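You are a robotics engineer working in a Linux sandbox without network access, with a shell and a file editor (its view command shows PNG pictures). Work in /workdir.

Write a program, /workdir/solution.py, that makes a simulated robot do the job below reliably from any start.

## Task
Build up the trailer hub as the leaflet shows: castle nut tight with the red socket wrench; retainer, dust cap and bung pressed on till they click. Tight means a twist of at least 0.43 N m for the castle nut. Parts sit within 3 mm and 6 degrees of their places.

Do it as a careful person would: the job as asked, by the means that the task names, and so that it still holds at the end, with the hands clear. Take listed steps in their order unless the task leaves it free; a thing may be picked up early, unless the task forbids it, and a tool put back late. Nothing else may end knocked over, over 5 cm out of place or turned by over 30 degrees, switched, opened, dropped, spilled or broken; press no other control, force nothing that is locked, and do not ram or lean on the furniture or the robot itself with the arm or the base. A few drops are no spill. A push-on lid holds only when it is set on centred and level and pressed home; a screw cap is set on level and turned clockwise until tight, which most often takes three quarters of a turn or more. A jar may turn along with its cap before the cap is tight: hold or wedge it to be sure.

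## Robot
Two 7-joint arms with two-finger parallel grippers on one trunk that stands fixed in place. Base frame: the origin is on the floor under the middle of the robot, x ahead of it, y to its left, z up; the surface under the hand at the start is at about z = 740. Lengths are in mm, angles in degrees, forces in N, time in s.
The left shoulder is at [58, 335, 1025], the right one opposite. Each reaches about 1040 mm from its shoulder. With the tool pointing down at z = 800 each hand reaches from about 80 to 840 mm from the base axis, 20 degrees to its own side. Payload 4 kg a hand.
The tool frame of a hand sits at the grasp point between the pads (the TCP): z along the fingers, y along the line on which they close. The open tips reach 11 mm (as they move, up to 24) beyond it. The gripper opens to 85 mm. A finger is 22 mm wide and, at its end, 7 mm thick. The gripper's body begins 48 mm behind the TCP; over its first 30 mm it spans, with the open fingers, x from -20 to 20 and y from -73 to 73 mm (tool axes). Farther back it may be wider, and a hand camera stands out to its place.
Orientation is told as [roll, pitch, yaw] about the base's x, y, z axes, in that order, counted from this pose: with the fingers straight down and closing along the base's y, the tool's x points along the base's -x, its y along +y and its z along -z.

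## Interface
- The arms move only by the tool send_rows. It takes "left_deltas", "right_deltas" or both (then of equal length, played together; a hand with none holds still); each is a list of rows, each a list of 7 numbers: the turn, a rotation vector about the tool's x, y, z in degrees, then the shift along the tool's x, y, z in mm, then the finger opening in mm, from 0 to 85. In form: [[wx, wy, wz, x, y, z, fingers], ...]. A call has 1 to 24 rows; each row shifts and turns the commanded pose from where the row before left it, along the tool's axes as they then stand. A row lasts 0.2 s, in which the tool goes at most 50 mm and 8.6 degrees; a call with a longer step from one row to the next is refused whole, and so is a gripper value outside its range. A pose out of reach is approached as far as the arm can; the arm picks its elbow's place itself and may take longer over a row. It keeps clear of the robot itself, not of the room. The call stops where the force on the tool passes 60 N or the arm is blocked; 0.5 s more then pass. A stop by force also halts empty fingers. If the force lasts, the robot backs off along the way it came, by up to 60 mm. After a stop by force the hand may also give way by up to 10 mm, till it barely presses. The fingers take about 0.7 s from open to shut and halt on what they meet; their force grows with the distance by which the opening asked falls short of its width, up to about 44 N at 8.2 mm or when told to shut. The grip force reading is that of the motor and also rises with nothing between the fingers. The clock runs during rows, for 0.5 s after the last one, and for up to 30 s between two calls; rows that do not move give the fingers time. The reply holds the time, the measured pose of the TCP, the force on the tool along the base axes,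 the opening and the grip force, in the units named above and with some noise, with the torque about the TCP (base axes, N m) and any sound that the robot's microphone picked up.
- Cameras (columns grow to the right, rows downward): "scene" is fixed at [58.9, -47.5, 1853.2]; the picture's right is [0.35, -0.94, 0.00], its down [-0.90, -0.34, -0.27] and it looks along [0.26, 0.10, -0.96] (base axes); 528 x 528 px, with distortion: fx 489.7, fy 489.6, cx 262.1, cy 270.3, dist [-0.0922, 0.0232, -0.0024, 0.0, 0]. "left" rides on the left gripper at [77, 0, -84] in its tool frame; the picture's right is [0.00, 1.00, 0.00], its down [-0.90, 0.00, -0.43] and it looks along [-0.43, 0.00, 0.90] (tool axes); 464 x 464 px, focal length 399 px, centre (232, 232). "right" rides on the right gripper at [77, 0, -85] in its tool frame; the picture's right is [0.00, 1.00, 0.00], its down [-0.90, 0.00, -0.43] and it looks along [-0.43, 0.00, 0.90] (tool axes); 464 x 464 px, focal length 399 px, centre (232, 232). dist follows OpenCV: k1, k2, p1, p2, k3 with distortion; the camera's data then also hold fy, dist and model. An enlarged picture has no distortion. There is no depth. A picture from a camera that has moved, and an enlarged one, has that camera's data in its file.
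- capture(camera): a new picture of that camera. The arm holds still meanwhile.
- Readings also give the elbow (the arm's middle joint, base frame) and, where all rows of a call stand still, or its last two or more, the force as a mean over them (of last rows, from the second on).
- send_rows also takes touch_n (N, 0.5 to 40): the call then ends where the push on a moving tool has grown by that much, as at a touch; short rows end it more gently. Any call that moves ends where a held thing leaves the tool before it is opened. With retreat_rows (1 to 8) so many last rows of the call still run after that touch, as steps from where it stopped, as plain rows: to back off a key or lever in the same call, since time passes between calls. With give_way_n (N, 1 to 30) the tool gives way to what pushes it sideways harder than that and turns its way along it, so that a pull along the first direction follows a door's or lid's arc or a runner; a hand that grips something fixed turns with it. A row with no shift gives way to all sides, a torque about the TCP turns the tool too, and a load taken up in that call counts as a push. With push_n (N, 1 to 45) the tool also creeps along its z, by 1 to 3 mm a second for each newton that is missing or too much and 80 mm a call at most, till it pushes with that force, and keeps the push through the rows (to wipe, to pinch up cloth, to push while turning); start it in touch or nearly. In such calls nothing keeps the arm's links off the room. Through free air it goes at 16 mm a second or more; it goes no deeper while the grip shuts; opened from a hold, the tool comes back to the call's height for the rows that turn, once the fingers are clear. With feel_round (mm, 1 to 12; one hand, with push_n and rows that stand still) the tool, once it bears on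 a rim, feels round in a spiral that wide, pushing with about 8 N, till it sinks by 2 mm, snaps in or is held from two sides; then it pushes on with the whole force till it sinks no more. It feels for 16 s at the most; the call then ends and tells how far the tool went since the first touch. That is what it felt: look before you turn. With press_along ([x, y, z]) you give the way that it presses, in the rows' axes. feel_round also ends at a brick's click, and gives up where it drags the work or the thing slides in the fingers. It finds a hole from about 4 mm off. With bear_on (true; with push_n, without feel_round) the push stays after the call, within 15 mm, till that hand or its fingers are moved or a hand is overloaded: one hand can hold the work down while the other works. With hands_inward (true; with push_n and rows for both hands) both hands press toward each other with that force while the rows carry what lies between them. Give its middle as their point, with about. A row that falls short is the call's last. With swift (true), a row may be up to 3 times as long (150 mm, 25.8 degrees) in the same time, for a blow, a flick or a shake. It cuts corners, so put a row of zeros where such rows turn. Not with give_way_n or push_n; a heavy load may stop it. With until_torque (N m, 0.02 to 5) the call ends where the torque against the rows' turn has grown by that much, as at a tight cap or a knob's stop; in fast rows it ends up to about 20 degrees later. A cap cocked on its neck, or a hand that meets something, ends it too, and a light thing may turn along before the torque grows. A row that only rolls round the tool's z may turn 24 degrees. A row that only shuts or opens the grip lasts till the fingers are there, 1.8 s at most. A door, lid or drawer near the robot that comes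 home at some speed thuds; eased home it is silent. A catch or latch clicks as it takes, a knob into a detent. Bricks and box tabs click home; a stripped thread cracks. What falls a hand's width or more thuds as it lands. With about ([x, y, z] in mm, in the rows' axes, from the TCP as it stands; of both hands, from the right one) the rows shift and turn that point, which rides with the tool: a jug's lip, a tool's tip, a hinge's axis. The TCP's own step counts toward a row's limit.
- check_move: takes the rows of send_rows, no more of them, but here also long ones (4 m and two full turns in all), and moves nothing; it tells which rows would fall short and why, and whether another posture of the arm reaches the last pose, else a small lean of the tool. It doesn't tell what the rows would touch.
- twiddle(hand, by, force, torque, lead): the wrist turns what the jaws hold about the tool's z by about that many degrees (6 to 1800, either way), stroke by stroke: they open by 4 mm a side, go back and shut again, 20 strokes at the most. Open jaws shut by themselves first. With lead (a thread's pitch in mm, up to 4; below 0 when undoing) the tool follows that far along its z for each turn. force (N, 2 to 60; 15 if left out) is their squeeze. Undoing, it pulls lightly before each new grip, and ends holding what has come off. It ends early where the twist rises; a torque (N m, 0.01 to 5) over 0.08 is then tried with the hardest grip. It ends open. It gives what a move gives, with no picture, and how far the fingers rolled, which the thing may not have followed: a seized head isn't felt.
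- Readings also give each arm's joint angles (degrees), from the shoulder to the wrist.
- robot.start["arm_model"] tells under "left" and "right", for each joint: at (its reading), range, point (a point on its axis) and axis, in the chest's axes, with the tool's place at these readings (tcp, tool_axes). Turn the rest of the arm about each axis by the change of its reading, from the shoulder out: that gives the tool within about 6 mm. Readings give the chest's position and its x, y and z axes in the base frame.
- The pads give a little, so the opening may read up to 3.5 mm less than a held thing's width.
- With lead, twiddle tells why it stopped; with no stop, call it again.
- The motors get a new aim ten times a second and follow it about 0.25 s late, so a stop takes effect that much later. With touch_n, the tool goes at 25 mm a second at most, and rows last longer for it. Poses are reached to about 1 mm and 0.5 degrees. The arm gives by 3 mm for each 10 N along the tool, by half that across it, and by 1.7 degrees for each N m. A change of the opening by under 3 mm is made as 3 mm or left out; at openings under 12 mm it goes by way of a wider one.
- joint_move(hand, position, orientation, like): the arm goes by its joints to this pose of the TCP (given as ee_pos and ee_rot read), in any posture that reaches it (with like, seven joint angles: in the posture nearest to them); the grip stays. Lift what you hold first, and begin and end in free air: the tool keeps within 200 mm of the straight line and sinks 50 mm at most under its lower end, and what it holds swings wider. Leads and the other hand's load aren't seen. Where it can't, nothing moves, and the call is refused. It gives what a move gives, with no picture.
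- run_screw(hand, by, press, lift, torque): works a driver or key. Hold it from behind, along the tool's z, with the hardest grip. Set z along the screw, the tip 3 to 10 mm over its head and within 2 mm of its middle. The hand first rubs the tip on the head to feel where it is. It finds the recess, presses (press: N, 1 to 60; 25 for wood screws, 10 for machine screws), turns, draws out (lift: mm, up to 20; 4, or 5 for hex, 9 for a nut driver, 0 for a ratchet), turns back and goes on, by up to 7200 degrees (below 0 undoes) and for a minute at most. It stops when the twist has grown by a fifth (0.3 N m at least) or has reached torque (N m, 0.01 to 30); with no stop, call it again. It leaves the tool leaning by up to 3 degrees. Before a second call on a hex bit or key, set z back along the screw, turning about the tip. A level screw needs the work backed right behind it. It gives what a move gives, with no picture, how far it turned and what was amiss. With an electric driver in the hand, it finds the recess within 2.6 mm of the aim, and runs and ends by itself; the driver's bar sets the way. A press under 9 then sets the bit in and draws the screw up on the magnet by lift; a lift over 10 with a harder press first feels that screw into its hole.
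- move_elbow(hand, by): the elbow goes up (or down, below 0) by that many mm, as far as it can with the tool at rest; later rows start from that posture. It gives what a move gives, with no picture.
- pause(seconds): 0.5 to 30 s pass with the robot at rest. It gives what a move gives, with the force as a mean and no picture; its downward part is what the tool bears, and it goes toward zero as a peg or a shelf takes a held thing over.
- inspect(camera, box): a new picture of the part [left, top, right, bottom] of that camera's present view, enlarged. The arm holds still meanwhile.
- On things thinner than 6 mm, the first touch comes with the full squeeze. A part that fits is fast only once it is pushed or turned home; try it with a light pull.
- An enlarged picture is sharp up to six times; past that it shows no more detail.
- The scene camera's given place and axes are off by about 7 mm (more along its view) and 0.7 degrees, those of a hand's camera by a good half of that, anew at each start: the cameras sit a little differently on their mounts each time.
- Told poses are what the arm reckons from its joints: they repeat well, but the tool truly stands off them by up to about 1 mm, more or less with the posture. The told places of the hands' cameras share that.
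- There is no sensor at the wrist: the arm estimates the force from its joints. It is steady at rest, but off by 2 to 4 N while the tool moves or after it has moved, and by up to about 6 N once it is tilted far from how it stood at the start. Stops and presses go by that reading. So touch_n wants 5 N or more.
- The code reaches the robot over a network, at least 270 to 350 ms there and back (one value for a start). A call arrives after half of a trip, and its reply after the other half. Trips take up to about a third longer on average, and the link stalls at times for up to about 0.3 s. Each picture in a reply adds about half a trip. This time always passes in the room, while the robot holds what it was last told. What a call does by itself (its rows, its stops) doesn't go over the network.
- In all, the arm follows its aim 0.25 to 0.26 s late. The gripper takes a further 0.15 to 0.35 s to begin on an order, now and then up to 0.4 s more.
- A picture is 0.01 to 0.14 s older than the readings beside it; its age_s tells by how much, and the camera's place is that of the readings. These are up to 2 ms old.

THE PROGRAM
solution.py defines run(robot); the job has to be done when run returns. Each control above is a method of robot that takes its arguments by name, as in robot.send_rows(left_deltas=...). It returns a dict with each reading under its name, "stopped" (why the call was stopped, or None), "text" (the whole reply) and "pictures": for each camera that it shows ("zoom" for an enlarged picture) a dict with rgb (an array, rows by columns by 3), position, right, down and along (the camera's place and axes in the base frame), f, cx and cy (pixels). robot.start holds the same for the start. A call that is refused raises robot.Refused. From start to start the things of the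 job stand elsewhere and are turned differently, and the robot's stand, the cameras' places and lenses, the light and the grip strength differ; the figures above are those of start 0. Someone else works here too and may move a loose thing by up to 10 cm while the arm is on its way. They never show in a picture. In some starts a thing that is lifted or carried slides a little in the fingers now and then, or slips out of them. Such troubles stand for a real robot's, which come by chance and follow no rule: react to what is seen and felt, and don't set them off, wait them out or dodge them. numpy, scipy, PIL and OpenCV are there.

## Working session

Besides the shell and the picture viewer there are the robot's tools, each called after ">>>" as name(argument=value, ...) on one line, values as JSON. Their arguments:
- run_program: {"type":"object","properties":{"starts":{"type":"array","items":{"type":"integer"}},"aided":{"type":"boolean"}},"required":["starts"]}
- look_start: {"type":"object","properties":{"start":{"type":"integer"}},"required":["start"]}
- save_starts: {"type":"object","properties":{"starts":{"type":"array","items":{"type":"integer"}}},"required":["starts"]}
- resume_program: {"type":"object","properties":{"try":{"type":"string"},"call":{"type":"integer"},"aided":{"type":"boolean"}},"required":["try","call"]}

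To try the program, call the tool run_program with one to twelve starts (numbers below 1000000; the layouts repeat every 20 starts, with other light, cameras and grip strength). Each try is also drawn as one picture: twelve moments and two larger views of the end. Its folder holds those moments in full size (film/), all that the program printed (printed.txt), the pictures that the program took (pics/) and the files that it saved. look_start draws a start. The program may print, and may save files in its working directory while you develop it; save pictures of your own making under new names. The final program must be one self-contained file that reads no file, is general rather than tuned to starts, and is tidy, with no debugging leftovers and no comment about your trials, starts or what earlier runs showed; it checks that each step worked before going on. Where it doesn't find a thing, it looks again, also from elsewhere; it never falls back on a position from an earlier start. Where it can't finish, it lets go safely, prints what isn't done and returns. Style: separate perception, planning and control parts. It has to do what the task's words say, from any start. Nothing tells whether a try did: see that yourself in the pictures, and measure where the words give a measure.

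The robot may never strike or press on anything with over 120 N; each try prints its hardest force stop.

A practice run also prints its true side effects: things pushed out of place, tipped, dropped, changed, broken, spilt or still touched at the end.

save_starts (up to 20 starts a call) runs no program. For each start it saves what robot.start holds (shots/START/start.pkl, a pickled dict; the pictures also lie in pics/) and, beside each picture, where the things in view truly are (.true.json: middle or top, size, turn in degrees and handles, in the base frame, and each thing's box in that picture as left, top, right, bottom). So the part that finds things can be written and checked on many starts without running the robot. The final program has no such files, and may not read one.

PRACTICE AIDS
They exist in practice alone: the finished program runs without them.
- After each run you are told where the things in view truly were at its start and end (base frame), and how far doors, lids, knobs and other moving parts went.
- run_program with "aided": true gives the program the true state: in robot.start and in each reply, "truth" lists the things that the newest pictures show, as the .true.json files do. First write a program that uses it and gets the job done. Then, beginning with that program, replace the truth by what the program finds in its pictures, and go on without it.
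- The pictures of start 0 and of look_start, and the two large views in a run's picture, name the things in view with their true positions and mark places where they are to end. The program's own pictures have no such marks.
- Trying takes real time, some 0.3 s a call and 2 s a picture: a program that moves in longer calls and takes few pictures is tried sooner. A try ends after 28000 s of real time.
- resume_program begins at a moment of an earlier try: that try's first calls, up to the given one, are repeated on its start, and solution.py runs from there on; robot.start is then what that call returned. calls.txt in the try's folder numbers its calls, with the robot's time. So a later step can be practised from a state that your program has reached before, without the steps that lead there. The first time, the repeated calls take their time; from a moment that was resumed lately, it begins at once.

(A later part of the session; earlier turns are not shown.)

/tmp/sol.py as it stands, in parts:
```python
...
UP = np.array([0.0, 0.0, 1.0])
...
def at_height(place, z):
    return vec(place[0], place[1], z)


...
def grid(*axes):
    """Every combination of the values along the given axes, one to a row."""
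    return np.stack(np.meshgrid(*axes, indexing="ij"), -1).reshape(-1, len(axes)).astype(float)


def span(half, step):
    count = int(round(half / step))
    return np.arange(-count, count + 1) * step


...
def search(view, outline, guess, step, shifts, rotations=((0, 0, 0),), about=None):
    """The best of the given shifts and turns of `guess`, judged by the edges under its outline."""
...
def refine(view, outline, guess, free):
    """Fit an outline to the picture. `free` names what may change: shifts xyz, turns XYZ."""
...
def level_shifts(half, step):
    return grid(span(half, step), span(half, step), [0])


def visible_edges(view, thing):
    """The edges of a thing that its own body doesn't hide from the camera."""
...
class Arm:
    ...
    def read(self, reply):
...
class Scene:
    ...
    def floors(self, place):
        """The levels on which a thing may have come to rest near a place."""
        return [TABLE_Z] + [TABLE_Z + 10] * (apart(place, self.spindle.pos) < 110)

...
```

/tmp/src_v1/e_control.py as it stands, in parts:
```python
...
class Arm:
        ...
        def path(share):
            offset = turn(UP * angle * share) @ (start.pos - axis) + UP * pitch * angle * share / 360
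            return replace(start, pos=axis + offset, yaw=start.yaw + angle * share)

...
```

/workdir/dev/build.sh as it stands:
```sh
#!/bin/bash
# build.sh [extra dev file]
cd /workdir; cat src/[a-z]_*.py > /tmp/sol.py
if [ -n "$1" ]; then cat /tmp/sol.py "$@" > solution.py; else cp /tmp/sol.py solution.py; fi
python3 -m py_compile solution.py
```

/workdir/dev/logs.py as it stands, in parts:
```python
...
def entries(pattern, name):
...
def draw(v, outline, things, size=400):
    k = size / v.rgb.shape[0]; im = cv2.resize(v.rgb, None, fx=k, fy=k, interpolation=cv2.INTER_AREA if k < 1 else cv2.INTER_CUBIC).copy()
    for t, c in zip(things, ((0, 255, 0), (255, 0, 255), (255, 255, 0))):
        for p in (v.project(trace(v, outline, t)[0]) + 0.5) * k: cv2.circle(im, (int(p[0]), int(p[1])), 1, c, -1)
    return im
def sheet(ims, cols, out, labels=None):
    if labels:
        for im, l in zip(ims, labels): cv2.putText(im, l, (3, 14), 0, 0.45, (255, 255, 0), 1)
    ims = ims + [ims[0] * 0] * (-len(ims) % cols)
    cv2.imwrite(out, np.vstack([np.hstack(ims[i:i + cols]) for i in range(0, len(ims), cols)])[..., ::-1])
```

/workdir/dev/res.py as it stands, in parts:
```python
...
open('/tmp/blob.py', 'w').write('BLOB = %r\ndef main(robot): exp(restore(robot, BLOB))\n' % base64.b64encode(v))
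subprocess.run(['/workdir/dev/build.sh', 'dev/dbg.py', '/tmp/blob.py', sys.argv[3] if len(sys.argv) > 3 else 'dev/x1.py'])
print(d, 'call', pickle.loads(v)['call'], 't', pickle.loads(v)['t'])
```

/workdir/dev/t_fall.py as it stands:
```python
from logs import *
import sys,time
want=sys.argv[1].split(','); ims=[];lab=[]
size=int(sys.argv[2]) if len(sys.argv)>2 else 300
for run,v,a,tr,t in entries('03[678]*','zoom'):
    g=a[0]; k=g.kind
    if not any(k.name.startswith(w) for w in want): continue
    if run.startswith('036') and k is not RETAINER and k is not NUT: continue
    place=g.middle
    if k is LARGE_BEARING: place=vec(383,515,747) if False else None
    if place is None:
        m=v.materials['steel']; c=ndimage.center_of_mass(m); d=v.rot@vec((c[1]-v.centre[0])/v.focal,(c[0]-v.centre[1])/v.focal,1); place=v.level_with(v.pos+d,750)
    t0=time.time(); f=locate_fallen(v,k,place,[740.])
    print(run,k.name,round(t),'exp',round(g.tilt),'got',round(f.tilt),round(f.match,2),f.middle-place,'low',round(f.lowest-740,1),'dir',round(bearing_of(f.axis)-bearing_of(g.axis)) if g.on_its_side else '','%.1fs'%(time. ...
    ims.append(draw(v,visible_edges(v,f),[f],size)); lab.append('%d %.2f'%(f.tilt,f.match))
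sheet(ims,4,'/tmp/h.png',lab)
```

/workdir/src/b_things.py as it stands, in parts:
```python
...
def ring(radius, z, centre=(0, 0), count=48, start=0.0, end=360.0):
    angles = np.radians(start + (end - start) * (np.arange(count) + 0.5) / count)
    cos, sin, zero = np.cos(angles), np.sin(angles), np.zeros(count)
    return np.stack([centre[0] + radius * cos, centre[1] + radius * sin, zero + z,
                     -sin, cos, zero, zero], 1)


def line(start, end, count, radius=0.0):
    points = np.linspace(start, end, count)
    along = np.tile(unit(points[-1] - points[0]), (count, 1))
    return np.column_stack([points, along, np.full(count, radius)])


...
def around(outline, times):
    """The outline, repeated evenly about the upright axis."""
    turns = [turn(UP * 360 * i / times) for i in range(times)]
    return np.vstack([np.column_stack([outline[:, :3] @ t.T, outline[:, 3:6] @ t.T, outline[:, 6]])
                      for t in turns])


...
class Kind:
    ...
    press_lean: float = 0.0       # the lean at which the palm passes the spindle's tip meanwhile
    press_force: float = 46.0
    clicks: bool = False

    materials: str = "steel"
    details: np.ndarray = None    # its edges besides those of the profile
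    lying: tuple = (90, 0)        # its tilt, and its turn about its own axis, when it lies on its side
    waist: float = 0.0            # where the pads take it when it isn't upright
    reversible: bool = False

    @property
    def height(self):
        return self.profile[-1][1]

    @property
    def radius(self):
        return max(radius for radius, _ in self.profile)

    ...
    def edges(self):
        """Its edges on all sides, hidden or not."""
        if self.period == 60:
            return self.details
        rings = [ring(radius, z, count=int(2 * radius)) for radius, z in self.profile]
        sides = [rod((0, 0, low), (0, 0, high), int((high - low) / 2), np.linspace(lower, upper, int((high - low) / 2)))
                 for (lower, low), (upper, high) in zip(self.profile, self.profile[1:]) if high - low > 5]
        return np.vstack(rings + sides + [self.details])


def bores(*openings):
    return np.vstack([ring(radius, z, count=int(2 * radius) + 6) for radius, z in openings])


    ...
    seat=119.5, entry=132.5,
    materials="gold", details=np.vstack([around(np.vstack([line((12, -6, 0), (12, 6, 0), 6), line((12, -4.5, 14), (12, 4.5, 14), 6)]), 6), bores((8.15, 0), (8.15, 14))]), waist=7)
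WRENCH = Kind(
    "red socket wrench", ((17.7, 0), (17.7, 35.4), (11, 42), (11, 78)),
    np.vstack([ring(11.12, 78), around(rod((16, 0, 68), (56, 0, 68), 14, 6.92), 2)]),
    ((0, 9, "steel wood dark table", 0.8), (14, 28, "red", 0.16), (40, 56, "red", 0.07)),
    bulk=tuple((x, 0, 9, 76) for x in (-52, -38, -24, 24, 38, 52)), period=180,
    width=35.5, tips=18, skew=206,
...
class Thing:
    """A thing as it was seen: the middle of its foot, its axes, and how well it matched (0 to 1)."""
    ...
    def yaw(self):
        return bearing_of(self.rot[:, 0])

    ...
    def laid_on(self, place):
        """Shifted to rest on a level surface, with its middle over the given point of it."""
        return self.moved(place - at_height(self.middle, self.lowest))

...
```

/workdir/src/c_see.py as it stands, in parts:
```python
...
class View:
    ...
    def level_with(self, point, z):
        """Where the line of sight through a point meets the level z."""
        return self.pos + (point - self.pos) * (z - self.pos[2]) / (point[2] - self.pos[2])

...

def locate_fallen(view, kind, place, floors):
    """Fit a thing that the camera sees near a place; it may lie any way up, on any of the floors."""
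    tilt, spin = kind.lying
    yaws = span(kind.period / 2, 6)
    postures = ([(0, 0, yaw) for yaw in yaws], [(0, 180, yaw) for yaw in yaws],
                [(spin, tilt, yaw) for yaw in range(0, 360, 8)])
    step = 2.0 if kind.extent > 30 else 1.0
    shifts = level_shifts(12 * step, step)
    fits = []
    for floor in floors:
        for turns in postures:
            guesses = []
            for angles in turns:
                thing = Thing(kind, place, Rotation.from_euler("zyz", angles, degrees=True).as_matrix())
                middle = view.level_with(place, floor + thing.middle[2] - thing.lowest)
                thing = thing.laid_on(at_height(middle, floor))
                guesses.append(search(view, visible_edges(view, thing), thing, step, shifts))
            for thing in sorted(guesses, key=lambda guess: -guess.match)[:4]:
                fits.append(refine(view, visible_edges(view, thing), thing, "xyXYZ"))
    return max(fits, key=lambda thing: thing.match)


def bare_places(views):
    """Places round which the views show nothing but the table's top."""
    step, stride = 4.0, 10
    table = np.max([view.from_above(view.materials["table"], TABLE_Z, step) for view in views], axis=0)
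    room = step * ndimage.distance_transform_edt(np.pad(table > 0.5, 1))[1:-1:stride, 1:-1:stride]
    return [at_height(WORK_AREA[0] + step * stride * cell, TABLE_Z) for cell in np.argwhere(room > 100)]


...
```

View /tmp/h.png

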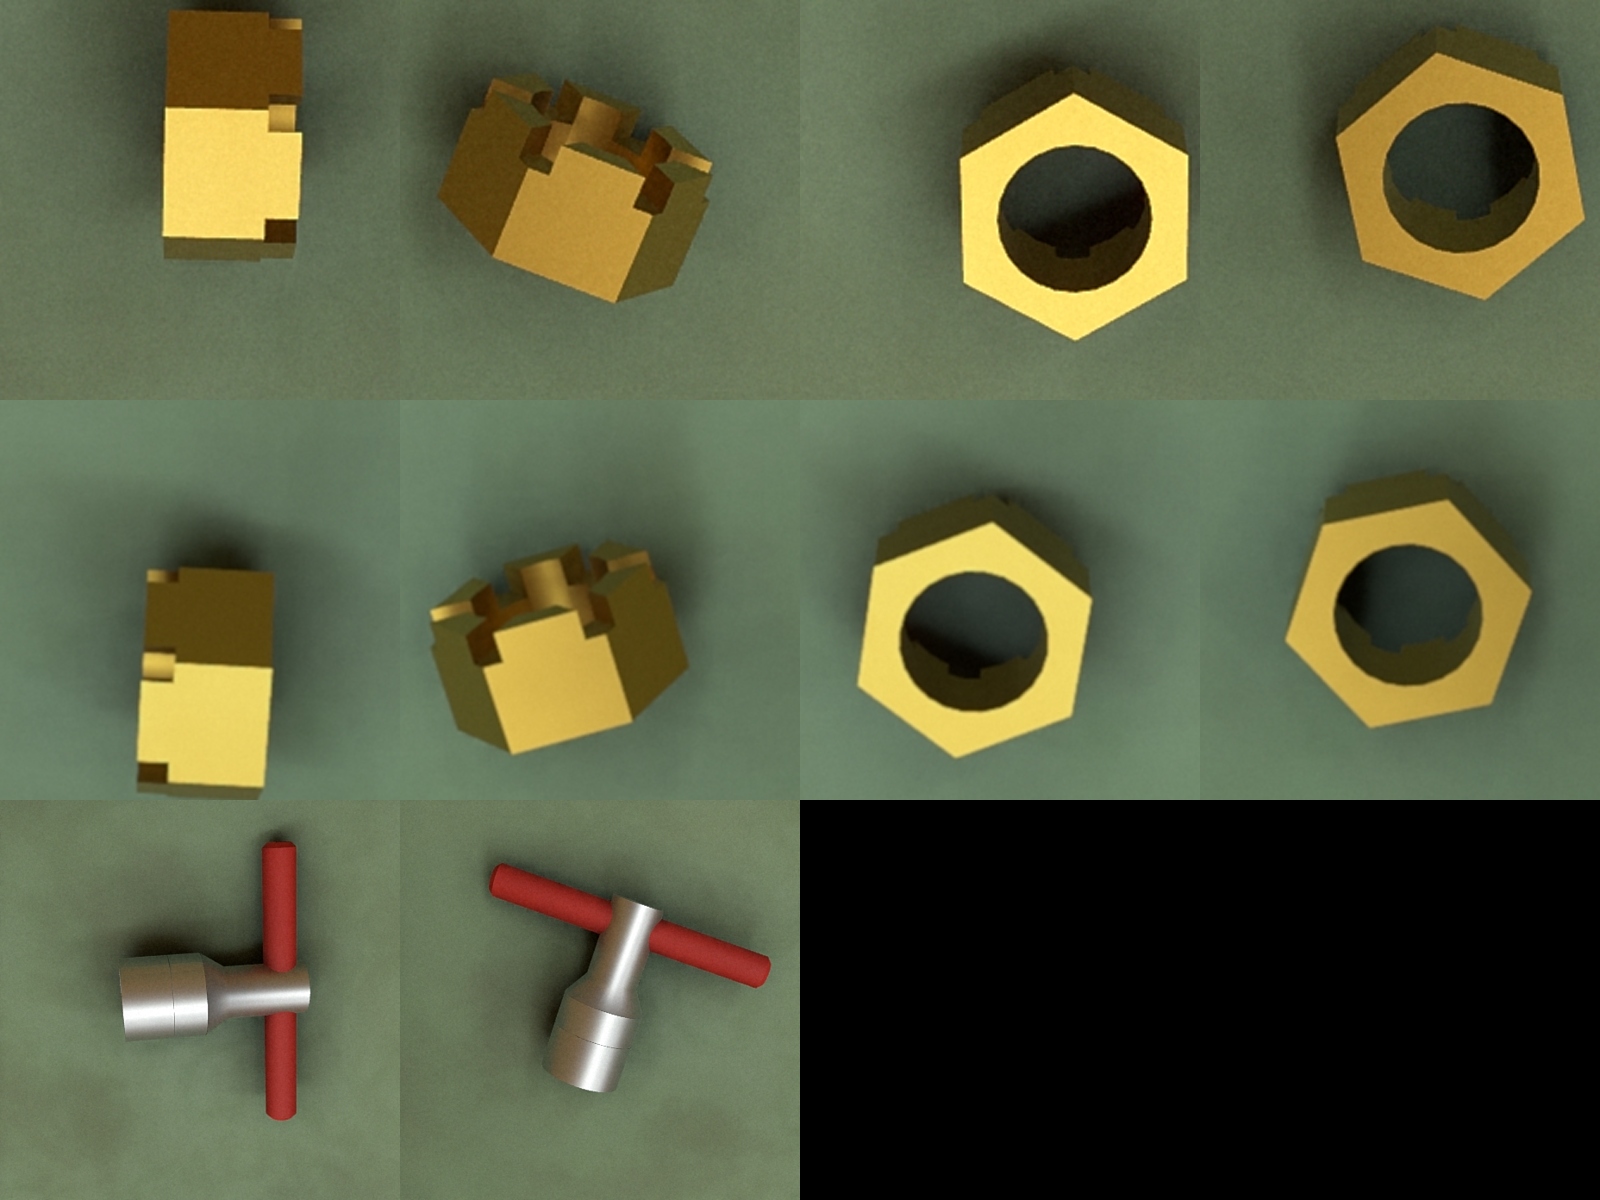

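```bash
cd /workdir; python3 - <<'E'
p='src/b_things.py'; s=open(p).read()
s=s.replace('''    materials="gold", details=np.vstack([around(np.vstack([line((12, -6, 0), (12, 6, 0), 6), line((12, -4.5, 14), (12, 4.5, 14), 6)]), 6), bores((8.15, 0), (8.15, 14))]), waist=7)''',
'''    materials="gold", faceted=True, waist=6.5,
    details=around(np.vstack([
        line((12, -6, 0), (12, 6, 0), 8), line((12, 6.9, 1), (12, 6.9, 10), 6),
        line((12, -3.8, 14), (12, 3.8, 14), 6), line((12, -4.5, 11.5), (12, -4.5, 13.3), 2),
        line((12, 4.5, 11.5), (12, 4.5, 13.3), 2), ring(8.15, 0, (0, 0), 6, -30, 30),
        ring(8.15, 14, (0, 0), 3, -12, 12)]), 6))''')
s=s.replace("        if self.period == 60:\n","        if self.faceted:\n")
s=s.replace("    reversible: bool = False\n","    faceted: bool = False\n    reversible: bool = False\n")
open(p,'w').write(s)
E
dev/build.sh dev/dbg.py; cd dev; python3 t_fall.py castle,red,small,dust,rubber,"nut r" 200
```

```text
036_start7 castle nut 348 exp 90 got 91 0.98 [ 5.8 -0.2  0.1] low 0.0 dir -3 1.0s
036_start7 castle nut 352 exp 90 got 90 0.91 [ 6.  -0.2 -0. ] low 0.0 dir -3 1.1s
036_start7 castle nut 391 exp 180 got 178 0.82 [-2.7 -2.5 -0.1] low -0.4 dir  1.0s
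036_start7 castle nut 394 exp 180 got 179 0.87 [-2.5 -2.3 -0.1] low -0.1 dir  1.0s
036_start7 nut retainer 510 exp 90 got 91 0.93 [-0.5  1.5 -0. ] low 0.0 dir 0 0.5s
036_start7 nut retainer 513 exp 90 got 90 0.85 [-0.6  1.3 -0.1] low 0.0 dir 0 0.6s
036_start7 nut retainer 554 exp 180 got 179 0.86 [ 0.3  3.9 -0.1] low -0.4 dir  0.6s
036_start7 nut retainer 558 exp 180 got 178 0.89 [ 0.3  4.1 -0.1] low -0.5 dir  0.6s
037_start7 dust cap 169 exp 95 got 96 0.66 [ 0.4  0.3 -0.1] low 0.1 dir 0 1.1s
037_start7 dust cap 172 exp 95 got 95 0.74 [ 0.2 -0.2 -0.4] low -0.0 dir 1 1.0s
037_start7 dust cap 214 exp 180 got 180 0.76 [-0.3  0.8 -0. ] low -0.1 dir  1.1s
037_start7 dust cap 217 exp 180 got 180 0.77 [ 0.2  0.9 -0. ] low -0.1 dir  1.0s
037_start7 castle nut 380 exp 90 got 90 0.91 [-6. -2.  0.] low 0.0 dir -3 1.0s
037_start7 castle nut 384 exp 90 got 90 0.88 [-5.9 -1.9  0. ] low 0.0 dir -3 1.0s
037_start7 castle nut 423 exp 180 got 179 0.84 [-0.5  3.7 -0. ] low -0.2 dir  1.0s
037_start7 castle nut 427 exp 180 got 178 0.81 [-0.3  3.2 -0. ] low -0.5 dir  1.0s
037_start7 small bearing 604 exp 72 got 72 0.81 [ 0.5 -0.3  1.4] low -0.0 dir 0 0.6s
037_start7 small bearing 607 exp 72 got 73 0.91 [ 0.5 -0.5  1.5] low -0.0 dir 0 0.6s
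037_start7 small bearing 654 exp 180 got 179 0.89 [-0.3  2.2 -0. ] low -0.4 dir  0.6s
037_start7 small bearing 658 exp 180 got 179 0.87 [-0.2  2.3 -0. ] low -0.3 dir  0.7s
038_start7 rubber bung 360 exp 90 got 90 0.77 [-4.8 -2.6  0. ] low 0.0 dir 0 0.5s
038_start7 rubber bung 363 exp 90 got 90 0.87 [-5.1 -2.8  0. ] low 0.0 dir 1 0.6s
038_start7 rubber bung 405 exp 180 got 180 0.99 [ 1.6 -0.4 -0. ] low -0.0 dir  0.5s
038_start7 rubber bung 409 exp 180 got 180 0.96 [ 1.5 -0.7 -0. ] low -0.1 dir  0.5s
038_start7 red socket wrench 560 exp 100 got 179 0.5 [ -9.7 -28.5  21.4] low -0.2 dir 275 1.8s
038_start7 red socket wrench 564 exp 100 got 179 0.38 [-11.  -27.9  21.4] low -0.2 dir 138 1.9s
```

```bash
cd /workdir/dev; cat > /tmp/t.py <<'E'
import sys; sys.path.insert(0,'/workdir/dev')
from logs import *
ims=[]
for run,v,a,tr,t in entries('038*','zoom'):
    g=a[0]
    if g.kind is WRENCH:
        print(g.rot, g.middle, tr[g.kind.name]['centre'])
        s=search(v,visible_edges(v,g),g,2.0,level_shifts(24,2),np.outer(span(12,2),UP)); print(s.match)
        r=refine(v,visible_edges(v,s),s,'xyXYZ'); print(r.match,r.tilt,r.middle-g.middle,r.lowest)
        ims.append(draw(v,visible_edges(v,r),[r,g],600))
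sheet(ims,2,'/tmp/h.png')
E
python3 /tmp/t.py
```

```text
[[-1.   0.  -0.3]
 [ 0.3  0.2 -1. ]
 [ 0.  -1.  -0.2]] [ 574.5 -497.3  757.6] [531.0, -262.0, 779.0]
0.4799841753254921
0.4888888888888889 100.03760350627553 [ 6.7 -2.3  0. ] 740.0012559607977
[[-1.   0.  -0.3]
 [ 0.3  0.2 -1. ]
 [ 0.  -1.  -0.2]] [ 574.5 -497.3  757.6] [531.0, -262.0, 779.0]
0.4805566527586816
0.36403508771929827 100.48544399072082 [ 5.2 -2.5  0.3] 740.0165723821057
```

View /tmp/h.png

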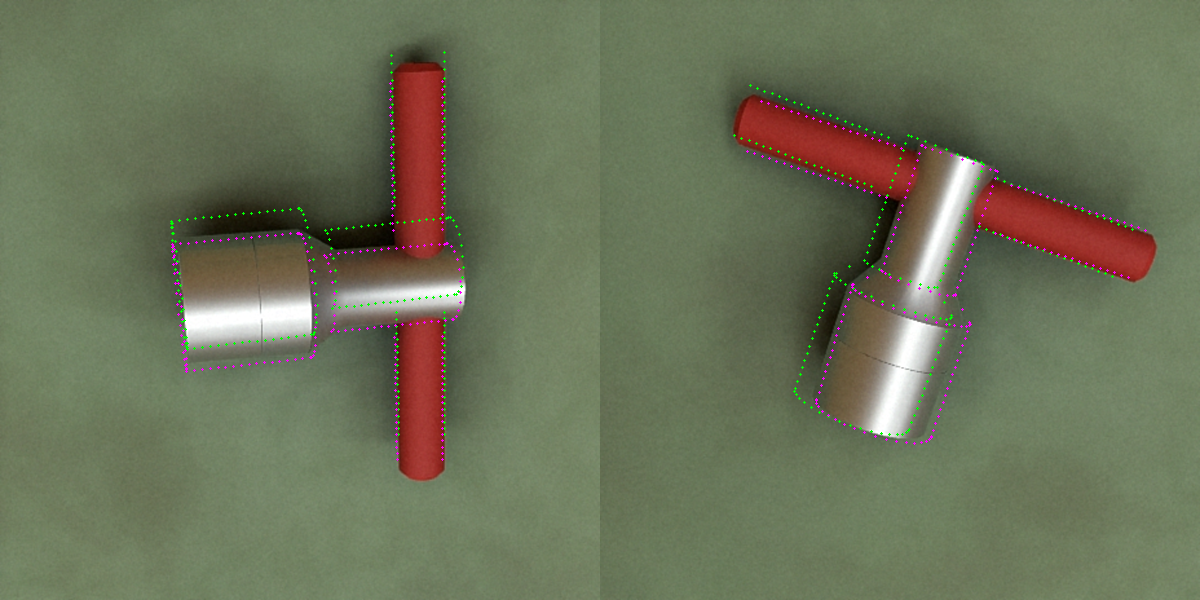

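```bash
cd /workdir; python3 - <<'E'
p='src/c_see.py'; s=open(p).read()
old=s[s.index("def locate_fallen("):s.index("def bare_places(")]
new='''def resting_turns(kind):
    """For each way up in which a thing can come to rest, its axes at every yaw."""
    tilt, spin = kind.lying
    standing = span(kind.period / 2, 6)
    ways = ((0, 0, standing), (0, 180, standing), (spin, tilt, span(180, 6)))
    return [Rotation.from_euler("zyz", grid([spin], [tilt], yaws), degrees=True).as_matrix()
            for spin, tilt, yaws in ways]


def locate_fallen(view, kind, place, floors):
    """Fit a thing that the camera sees near a place; it may lie any way up, on any of the floors."""
    wide = level_shifts(kind.extent / 2 + 6, 1.0)
    fits = []
    for floor in floors:
        for turns in resting_turns(kind):
            guesses = []
            for rot in turns:
                thing = Thing(kind, place, rot)
                middle = view.level_with(place, floor + thing.middle[2] - thing.lowest)
                thing = thing.laid_on(at_height(middle, floor))
                guesses.append(search(view, visible_edges(view, thing), thing, 1.0, wide))
            for thing in sorted(guesses, key=lambda guess: -guess.match)[:4]:
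                edges = visible_edges(view, thing)
                thing = search(view, edges, thing, 0.5, level_shifts(3, 0.5), np.outer(span(3, 1), UP))
                fits.append(refine(view, edges, thing, "xyXYZ"))
    return max(fits, key=lambda thing: thing.match)


'''
s=s.replace(old,new); open(p,'w').write(s)
E
dev/build.sh dev/dbg.py; cd dev; python3 t_fall.py castle,red,small,dust,rubber,"nut r",large 200
```

```text
036_start7 castle nut 348 exp 90 got 91 0.98 [ 5.8 -0.2  0.1] low 0.0 dir -3 1.4s
036_start7 castle nut 352 exp 90 got 90 0.92 [ 6.  -0.2 -0. ] low 0.0 dir -3 1.5s
036_start7 castle nut 391 exp 180 got 178 0.82 [-2.7 -2.5 -0.1] low -0.4 dir  1.4s
036_start7 castle nut 394 exp 180 got 179 0.87 [-2.5 -2.3 -0.1] low -0.1 dir  1.3s
036_start7 nut retainer 510 exp 90 got 91 0.92 [-0.5  1.5 -0. ] low 0.0 dir 0 0.8s
036_start7 nut retainer 513 exp 90 got 90 0.82 [-0.6  1.3 -0.1] low 0.0 dir 0 0.9s
036_start7 nut retainer 554 exp 180 got 179 0.83 [ 0.3  3.9 -0.1] low -0.4 dir  0.9s
036_start7 nut retainer 558 exp 180 got 179 0.82 [ 0.3  4.1 -0.1] low -0.4 dir  0.8s
037_start7 dust cap 169 exp 95 got 95 0.65 [ 0.4  0.5 -0.3] low 0.0 dir 0 2.3s
037_start7 dust cap 172 exp 95 got 95 0.72 [ 0.2 -0.2 -0.4] low -0.0 dir 1 2.0s
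037_start7 dust cap 214 exp 180 got 180 0.77 [-0.3  0.8 -0. ] low -0.1 dir  2.0s
037_start7 dust cap 217 exp 180 got 180 0.74 [ 0.3  1.  -0. ] low -0.1 dir  2.0s
037_start7 castle nut 380 exp 90 got 90 0.91 [-6. -2.  0.] low 0.0 dir -3 1.3s
037_start7 castle nut 384 exp 90 got 90 0.89 [-5.9 -1.9  0. ] low 0.0 dir -3 1.3s
037_start7 castle nut 423 exp 180 got 179 0.84 [-0.5  3.7 -0. ] low -0.2 dir  1.2s
037_start7 castle nut 427 exp 180 got 177 0.81 [-0.3  3.1 -0. ] low -0.6 dir  1.3s
037_start7 small bearing 604 exp 72 got 72 0.81 [ 0.4 -0.3  1.4] low -0.0 dir 0 0.9s
037_start7 small bearing 607 exp 72 got 73 0.88 [ 0.5 -0.5  1.5] low -0.0 dir 0 0.9s
037_start7 small bearing 654 exp 180 got 179 0.9 [-0.3  2.2 -0. ] low -0.2 dir  1.0s
037_start7 small bearing 658 exp 180 got 179 0.89 [-0.2  2.4 -0. ] low -0.4 dir  1.0s
038_start7 large bearing 168 exp 108 got 180 0.54 [ 0.2  2.8 -2.5] low -0.1 dir -237 1.0s
038_start7 large bearing 171 exp 108 got 179 0.73 [-0.3  3.1 -2.5] low -0.4 dir -231 1.1s
038_start7 rubber bung 360 exp 90 got 90 0.77 [-4.8 -2.6  0. ] low 0.0 dir 0 0.5s
038_start7 rubber bung 363 exp 90 got 90 0.93 [-5.1 -2.8  0. ] low 0.0 dir 0 0.6s
038_start7 rubber bung 405 exp 180 got 180 0.96 [ 1.5 -0.3 -0. ] low -0.1 dir  0.7s
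038_start7 rubber bung 409 exp 180 got 180 0.97 [ 1.5 -0.8 -0. ] low -0.1 dir  0.6s
038_start7 red socket wrench 560 exp 100 got 96 0.65 [ 0.3 -0.4 -2.9] low -2.5 dir 0 12.8s
038_start7 red socket wrench 564 exp 100 got 180 0.61 [ -8.4 -27.5  21.4] low -0.0 dir 233 12.9s
```

```bash
cd /workdir; python3 - <<'E'
p='src/c_see.py'; s=open(p).read()
s=s.replace('''    ways = ((0, 0, standing), (0, 180, standing), (spin, tilt, span(180, 6)))
''','''    ways = [(0, 0, standing), (spin, tilt, span(180, 6))]
    if 5 * kind.profile[-1][0] > kind.height:
        ways.append((0, 180, standing))
''')
open(p,'w').write(s)
E
dev/build.sh dev/dbg.py; cd dev; python3 t_fall.py red 500
```

```text
038_start7 red socket wrench 560 exp 100 got 96 0.65 [ 0.3 -0.4 -2.9] low -2.5 dir 0 10.5s
038_start7 red socket wrench 564 exp 100 got 94 0.55 [ 4.8 -0.9 -4.3] low -4.1 dir 0 10.9s
```

>>> run_program(starts=[2,5,6,9], aided=true)

```text
start 2: the program ran to its end; ended at 644 s after 332 calls; force stops 0; side effects: none; picture: runs/039_start2/film.png
truly, at the start (base frame, mm): grease seal middle [420.0, 236.0, 744.0], turned -170.0 degrees; large bearing middle [283.0, 174.0, 747.0], turned 13.0 degrees; hub casting middle [425.0, 386.0, 775.0], turned -27.0 degrees; small bearing middle [291.0, 406.0, 747.0], turned 40.0 degrees; spindle washer middle [320.0, -90.0, 760.0], turned -90.0 degrees; castle nut middle [402.0, -62.0, 747.0], turned 33.0 degrees; nut retainer middle [269.0, -192.0, 746.0], turned -75.0 degrees; dust cap middle [303.0, -290.0, 759.0], turned 9.0 degrees; rubber bung middle [481.0, -131.0, 747.0], turned -53.0 degrees; red socket wrench middle [495.0, -286.0, 779.0], turned -102.0 degrees
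truly, at the end (base frame, mm): hub casting middle [430.0, 50.0, 825.0], turned 0.0 degrees; small bearing middle [430.0, 50.0, 850.0], turned -14.0 degrees; spindle washer middle [461.0, 68.0, 839.0], turned 144.0 degrees; castle nut middle [402.0, -62.0, 747.0], turned 33.0 degrees; nut retainer middle [269.0, -192.0, 746.0], turned -75.0 degrees; dust cap middle [303.0, -290.0, 759.0], turned 9.0 degrees; rubber bung middle [481.0, -131.0, 747.0], turned -53.0 degrees; red socket wrench middle [495.0, -286.0, 779.0], turned -102.0 degrees; trailer hub leaflet middle [750.0, 37.0, 873.0], turned -105.0 degrees
height(place, TABLE_Z)))
    ~~~~~~~~~~~~~~~^^^^^^^^^^^^^^^^^^^^^^^^^^^^^^^^^^^^^^^^
  File "solution.py", line 1377, in hover_over
    arm, pose = self.choose_grasp(thing, self.arms)
                ~~~~~~~~~~~~~~~~~^^^^^^^^^^^^^^^^^^
  File "solution.py", line 1370, in choose_grasp
    raise Trouble(f"the {thing.kind.name} is out of reach")
<run_path>.Trouble: the spindle washer is out of reach

start 5: the program ran to its end; ended at 590 s after 313 calls; force stops 1, the hardest at 60 N; side effects: none; picture: runs/039_start5/film.png
truly, at the start (base frame, mm): grease seal middle [305.0, 168.0, 744.0], turned -99.0 degrees; large bearing middle [272.0, 343.0, 747.0], turned 162.0 degrees; hub casting middle [459.0, 186.0, 775.0], turned 55.0 degrees; small bearing middle [350.0, 325.0, 747.0], turned -85.0 degrees; spindle washer middle [320.0, -140.0, 760.0], turned -90.0 degrees; castle nut middle [580.0, 5.0, 747.0], turned 58.0 degrees; nut retainer middle [471.0, -163.0, 746.0], turned 110.0 degrees; dust cap middle [299.0, -274.0, 759.0], turned -4.0 degrees; rubber bung middle [544.0, -67.0, 747.0], turned 47.0 degrees; red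 socket wrench middle [564.0, -317.0, 779.0], turned -89.0 degrees; trailer hub leaflet middle [744.0, 8.0, 873.0], turned -85.0 degrees
truly, at the end (base frame, mm): grease seal middle [430.0, 0.0, 794.0], turned -123.0 degrees; large bearing middle [462.0, -423.0, 759.0], turned 142.0 degrees; hub casting middle [459.0, 186.0, 775.0], turned 54.0 degrees; small bearing middle [350.0, 325.0, 747.0], turned -85.0 degrees; spindle washer middle [320.0, -140.0, 760.0], turned -90.0 degrees; castle nut middle [580.0, 5.0, 747.0], turned 58.0 degrees; nut retainer middle [471.0, -163.0, 746.0], turned 110.0 degrees; dust cap middle [299.0, -274.0, 759.0], turned -4.0 degrees; rubber bung middle [544.0, -67.0, 747.0], turned 47.0 degrees; trailer hub leaflet middle [761.0, -59.0, 873.0], turned -91.0 degrees; red socket wrench middle [564.0, -317.0, 779.0], turned -89.0 degrees
  ~~~~~~~~^^^^^^
  File "solution.py", line 1792, in g
    return f(job, *a, **k)
  File "solution.py", line 1663, in fit
    self.put_on(kind)
    ~~~~~~~~~~~^^^^^^
  File "solution.py", line 1597, in put_on
    self.take(kind)
    ~~~~~~~~~^^^^^^
  File "solution.py", line 1463, in take
    raise Trouble(f"the {kind.name} isn't to be seen")
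<run_path>.Trouble: the large bearing isn't to be seen

start 6: the program ran to its end; ended at 492 s after 242 calls; force stops 0; side effects: none; picture: runs/039_start6/film.png
truly, at the start (base frame, mm): grease seal middle [368.0, 46.0, 744.0], turned -139.0 degrees; large bearing middle [483.0, 178.0, 747.0], turned -71.0 degrees; hub casting middle [525.0, 337.0, 775.0], turned 174.0 degrees; small bearing middle [414.0, 161.0, 747.0], turned 64.0 degrees; spindle washer middle [420.0, -90.0, 760.0], turned -90.0 degrees; castle nut middle [595.0, -128.0, 747.0], turned -70.0 degrees; nut retainer middle [389.0, -249.0, 746.0], turned 130.0 degrees; dust cap middle [482.0, -233.0, 759.0], turned -149.0 degrees; rubber bung middle [354.0, -122.0, 747.0], turned 136.0 degrees; red socket wrench middle [637.0, -283.0, 779.0], turned -97.0 degrees
truly, at the end (base frame, mm): hub casting middle [547.0, 233.0, 775.0], turned 176.0 degrees; small bearing middle [414.0, 161.0, 747.0], turned 64.0 degrees; spindle washer middle [420.0, -90.0, 760.0], turned -90.0 degrees; nut retainer middle [389.0, -249.0, 746.0], turned 130.0 degrees; rubber bung middle [354.0, -122.0, 747.0], turned 136.0 degrees; trailer hub leaflet middle [860.0, -44.0, 873.0], turned -73.0 degrees
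at_height(place, TABLE_Z)))
    ~~~~~~~~~~~~~~~^^^^^^^^^^^^^^^^^^^^^^^^^^^^^^^^^^^^^^^^
  File "solution.py", line 1377, in hover_over
    arm, pose = self.choose_grasp(thing, self.arms)
                ~~~~~~~~~~~~~~~~~^^^^^^^^^^^^^^^^^^
  File "solution.py", line 1370, in choose_grasp
    raise Trouble(f"the {thing.kind.name} is out of reach")
<run_path>.Trouble: the hub casting is out of reach

start 9: the program ran to its end; ended at 1118 s after 547 calls; force stops 0; side effects: none; picture: runs/039_start9/film.png
truly, at the start (base frame, mm): grease seal middle [554.0, 64.0, 744.0], turned 62.0 degrees; large bearing middle [380.0, 5.0, 747.0], turned 30.0 degrees; hub casting middle [571.0, 206.0, 775.0], turned 38.0 degrees; small bearing middle [372.0, 248.0, 747.0], turned 147.0 degrees; spindle washer middle [420.0, -240.0, 760.0], turned -90.0 degrees; castle nut middle [396.0, -78.0, 747.0], turned -15.0 degrees; nut retainer middle [340.0, -107.0, 746.0], turned -63.0 degrees; dust cap middle [646.0, -177.0, 759.0], turned 90.0 degrees; rubber bung middle [558.0, -237.0, 747.0], turned 178.0 degrees; red socket wrench middle [581.0, -462.0, 779.0], turned -51.0 degrees
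truly, at the end (base frame, mm): hub casting middle [530.0, -100.0, 825.0], turned 89.0 degrees; small bearing middle [530.0, -100.0, 848.0], turned 112.0 degrees; spindle washer middle [530.0, -100.0, 857.0], turned -114.0 degrees; castle nut middle [530.0, -100.0, 866.0], turned -130.0 degrees; nut retainer middle [530.0, -100.0, 871.0], turned -79.0 degrees; dust cap middle [530.0, -100.0, 875.0], turned 132.0 degrees; rubber bung middle [530.0, -100.0, 896.0], turned -98.0 degrees; red socket wrench middle [581.0, -460.0, 779.0], turned -52.0 degrees
```

```bash
cd /workdir/runs; tail -n 60 039_start2/dbg.txt | cut -c1-220 | grep -v '^ *File\|^ *[~^]' | head -50; echo; echo ======; grep -v '^ *File\|^ *[~^]' 039_start5/dbg.txt | cut -c1-220 | sed -n '/== large/,$p' | head -70
```

```text
 518   gripped [0.5 0.6 3.8] 0.0 [ 1.5 -0.9  0.2]
 520   not yet
 524   grasp left [647.4 235.1 740. ] roll 20 lean 0.0 gap 21
 525   grasp left [643.8 236.6 740. ] roll 20 lean 0.0 gap 25
 527   fallen? [643.8 236.6 748.2] 0.96 1 e(-0.1 -0.6 0.0 t0)
 527   grasp left [647.  236.4 740. ] roll 330 lean 0.0 gap 22
 547   close 0.92 e(-0.1 -0.4 0.0 t0) moved [-0.1  0.1  0. ]
 552   gripped [-0.4  0.   0.3] 32.0 [ 1.1 -0.5 -0.4]
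 553   carry [785, 785, 785, 785, 785, 797, 850, 898, 903, 930, 930, 927]
 559    stop [460.5  63.4 929.3] [ 1.6 -1.5  0. ] stopped in row 24 (left hand): the held thing left the tool; the commanded pose is now the
 559   SLIPPED [460.5  63.4 929.3] 0.0
 561   grasp left [460.4  63.4 740. ] roll 240 lean 0.0 gap -44
 564   grasp left [484.4  -7.  740. ] roll 180 lean 0.0 gap -18
 568   fallen? [484.4  -7.  748.2] 0.58 5 e(23.4 -73.0 -87.0 t111)
 568   grasp left [484. 106. 740.] roll 230 lean 0.0 gap -18
 573   fallen? [484.  106.  748.2] 0.6 94 e(21.8 49.8 -82.5 t111)
 573   grasp left [482.8 115.8 756.7] roll 117 lean 0.0 gap -14
 573   tip 94 roll 117 lean 0.0 0
 585   not yet
 588   grasp left [482.8 117.8 740. ] roll 220 lean 0.0 gap -18
 591   grasp left [483.6  -6.7 740. ] roll 180 lean 0.0 gap -18
 595   fallen? [483.6  -6.7 748.2] 0.56 91 e(25.6 -88.8 -72.6 t110)
 595   grasp left [304.6  60.2 740. ] roll 70 lean 0.0 gap 21
 602   fallen? [304.6  60.2 748.2] 0.0 0 e(-139.4 1.7 -97.0 t110)
 602   grasp left [484. 106. 740.] roll 230 lean 0.0 gap -18
 609   fallen? [484.  106.  748.2] 0.59 94 e(25.6 51.1 -72.5 t110)
 609   grasp left [372.  107.6 740. ] roll 180 lean 0.0 gap -18
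 614   fallen? [372.  107.6 748.2] 0.41 89 e(-94.5 25.9 -82.6 t110)
 643 survey [('red so', 0.97), ('dust c', 0.97), ('rubber', 0.91), ('castle', 0.87), ('nut re', 0.7)]
 643 Traceback (most recent call last):
    try: main(Spy(robot))
    Job(robot).build()
    self.fit(kind)
    return f(job, *a, **k)
    self.put_on(kind)
    self.take(kind)
    thing = self.find_fallen(kind) if kind in scene.fallen else self.find_standing(kind)
    self.hover_over(Thing(kind, at_height(place, TABLE_Z)))
    arm, pose = self.choose_grasp(thing, self.arms)
    raise Trouble(f"the {thing.kind.name} is out of reach")
<run_path>.Trouble: the spindle washer is out of reach


======
 205 == large bearing
 205   grasp right [267.1 344.  740. ] roll 220 lean 0.0 gap 25
 210   grasp right [272.3 343.  740. ] roll 220 lean 0.0 gap 25
 221   close 1.0 e(1.1 0.4 0.5 t0) moved [0.8 0.4 0. ]
 228   gripped [-0.1 -0.1  0.7] 42.8 [0.4 0.4 2.5]
 230   carry [785, 800, 800, 787, 841, 845, 845, 842, 894, 930, 930, 926]
 234    stop [407.4 118.  849.1] [ 0.1 -0.4  0.2] stopped in row 21 (right hand): the held thing left the tool; the commanded pose is now th
 234   SLIPPED [407.4 118.  849.1] 31.6
 236   grasp right [407.5 118.2 740. ] roll 180 lean 0.0 gap 7
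 239   grasp right [368.9 102.1 740. ] roll 150 lean 0.0 gap 10
 242   fallen? [368.9 102.1 750.8] 0.81 180 e(97.1 -242.0 0.5 t0)
 242   grasp right [369.1 101.1 755. ] roll 130 lean 0.0 gap 11
 242   tip 180 roll 130 lean 0.0 0
 253   close 0.88 e(97.4 -241.5 0.5 t0) moved [0.3 0.5 0. ]
 263   gripped [-0.1  0.1  0.1] 41.9 [ 0.6 -0.5 -1.9]
 264   carry [826, 916, 930, 930, 861, 800, 800, 855, 855, 845, 790, 786]
 281   set down -0.0 [-0.5 -0.1 -0.1]
 284   not yet
 287   grasp right [ 468.8 -419.9  740. ] roll 180 lean 0.0 gap 34
 290   grasp right [ 470.5 -419.2  740. ] roll 180 lean 0.0 gap 33
 292   fallen? [ 470.5 -419.2  750.8] 0.78 179 e(0.2 1.7 0.5 t180)
 292   tip 179 roll 61 lean -18.0 72.0
 306   close 0.77 e(0.9 1.0 0.5 t180) moved [ 0.7 -0.7  0. ]
 321   gripped [-0.1  0.2  0. ] 42.5 [-0.1  0.1  0.5]
 324    stop [ 471.8 -426.1  794.3] [ 1.8  0.7 -1.8] stopped in row 15 (right hand): the held thing left the tool; the commanded pose is now th
 324   SLIPPED [ 471.8 -426.1  794.3] 5.9
 326   grasp right [ 469.1 -418.1  740. ] roll 180 lean 0.0 gap 32
 332   grasp right [ 460.6 -419.6  740. ] roll 180 lean 0.0 gap 36
 334   fallen? [ 460.6 -419.6  750.8] 0.76 179 e(1.0 1.4 0.5 t180)
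 334   tip 179 roll 239 lean -18.0 72.0
 346   close 0.79 e(1.1 1.4 0.5 t180) moved [0.1 0.  0. ]
 358   gripped [ 0.3 -0.3  0.3] 41.9 [ 1.7  0.7 -0.6]
 367   set down -0.9 [ 2.  -0.6  1.7]
 370   not yet
 373   grasp right [ 461.4 -423.1  740. ] roll 180 lean 0.0 gap 40
 377   grasp right [ 460.  -421.5  740. ] roll 180 lean 0.0 gap 38
 379   fallen? [ 460.  -421.5  750.8] 0.56 110 e(0.7 1.0 0.2 t107)
 379   grasp right [ 207.8 -587.7  740. ] roll 180 lean 0.0 gap 245
 384   fallen? [ 207.8 -587.7  750.8] 0.28 103 e(-239.3 -156.5 -0.7 t107)
 384   grasp right [ 319.8 -183.4  740. ] roll 120 lean 0.0 gap -11
 391   fallen? [ 319.8 -183.4  750.8] 0.25 107 e(-149.5 249.5 -0.1 t107)
 391   grasp right [ 360.8 -229.1  740. ] roll 130 lean 0.0 gap 18
 395   fallen? [ 360.8 -229.1  750.8] 0.0 0 e(-115.6 175.3 -11.5 t107)
 422 survey [('spindl', 0.97), ('dust c', 0.96), ('castle', 0.94), ('rubber', 0.94), ('hub ca', 0.96), ('red so', 0.97), ('nut re', 0.86), ('small ', 0.73)]
 422   grasp left [549.  137.9 740. ] roll 170 lean 0.0 gap 18
 430   fallen? [549.  137.9 750.8] 0.36 109 e(83.3 576.7 0.1 t107)
 430   grasp left [532.9 567.1 740. ] roll 180 lean 0.0 gap 221
 436   fallen? [532.9 567.1 750.8] 0.0 0 e(86.8 1003.1 -11.5 t107)
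 436   grasp left [530.  310.2 740. ] roll 200 lean 0.0 gap 27
 441   fallen? [530.  310.2 750.8] 0.0 0 e(70.4 746.9 -11.5 t107)
 441   grasp right [ 505.3 -304.5  740. ] roll 190 lean 0.0 gap 22
 449   fallen? [ 505.3 -304.5  750.8] 0.0 0 e(52.1 104.1 -11.5 t107)
 475 survey [('spindl', 0.97), ('dust c', 0.95), ('castle', 0.96), ('rubber', 0.91), ('hub ca', 1.0), ('red so', 0.94), ('nut re', 0.9), ('small ', 0.74)]
 475   grasp left [501.6 367.7 740. ] roll 180 lean 0.0 gap 50
 483   fallen? [501.6 367.7 750.8] 0.0 0 e(27.4 795.6 -11.5 t107)
 483   grasp left [ 436.9 -130.8  740. ] roll 180 lean 0.0 gap 17
 489   fallen? [ 436.9 -130.8  750.8] 0.0 0 e(-15.4 292.6 -11.5 t107)
 489   grasp right [ 518.6 -182.8  740. ] roll 220 lean 0.0 gap 22
 501   fallen? [ 518.6 -182.8  750.8] 0.26 108 e(47.0 249.3 0.1 t107)
 501   grasp right [498.4  91.4 740. ] roll 150 lean 0.0 gap 3
 507   fallen? [498.4  91.4 750.8] 0.22 101 e(18.6 509.1 -0.8 t107)
 534 survey [('spindl', 0.99), ('dust c', 0.96), ('castle', 0.62), ('rubber', 0.94), ('hub ca', 1.0), ('red so', 0.97), ('nut re', 0.87), ('small ', 0.71)]
 534   grasp right [ 564.2 -657.4  740. ] roll 180 lean 0.0 gap 213
 544   fallen? [ 564.2 -657.4  750.8] 0.0 1 e(104.7 -243.7 -11.5 t107)
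 544   grasp left [540.1 245.7 740. ] roll 230 lean 0.0 gap 16
 551   fallen? [540.1 245.7 750.8] 0.34 108 e(61.8 656.8 0.0 t107)
 551   grasp left [536.6 437.7 740. ] roll 180 lean 0.0 gap 128
 555   fallen? [536.6 437.7 750.8] 0.0 0 e(58.4 863.0 -11.5 t107)
 555   grasp left [798.  211.2 740. ] roll 180 lean 6.0 gap -8
 560   fallen? [798.  211.2 750.8] 0.0 0 e(336.2 644.9 -11.5 t107)
```

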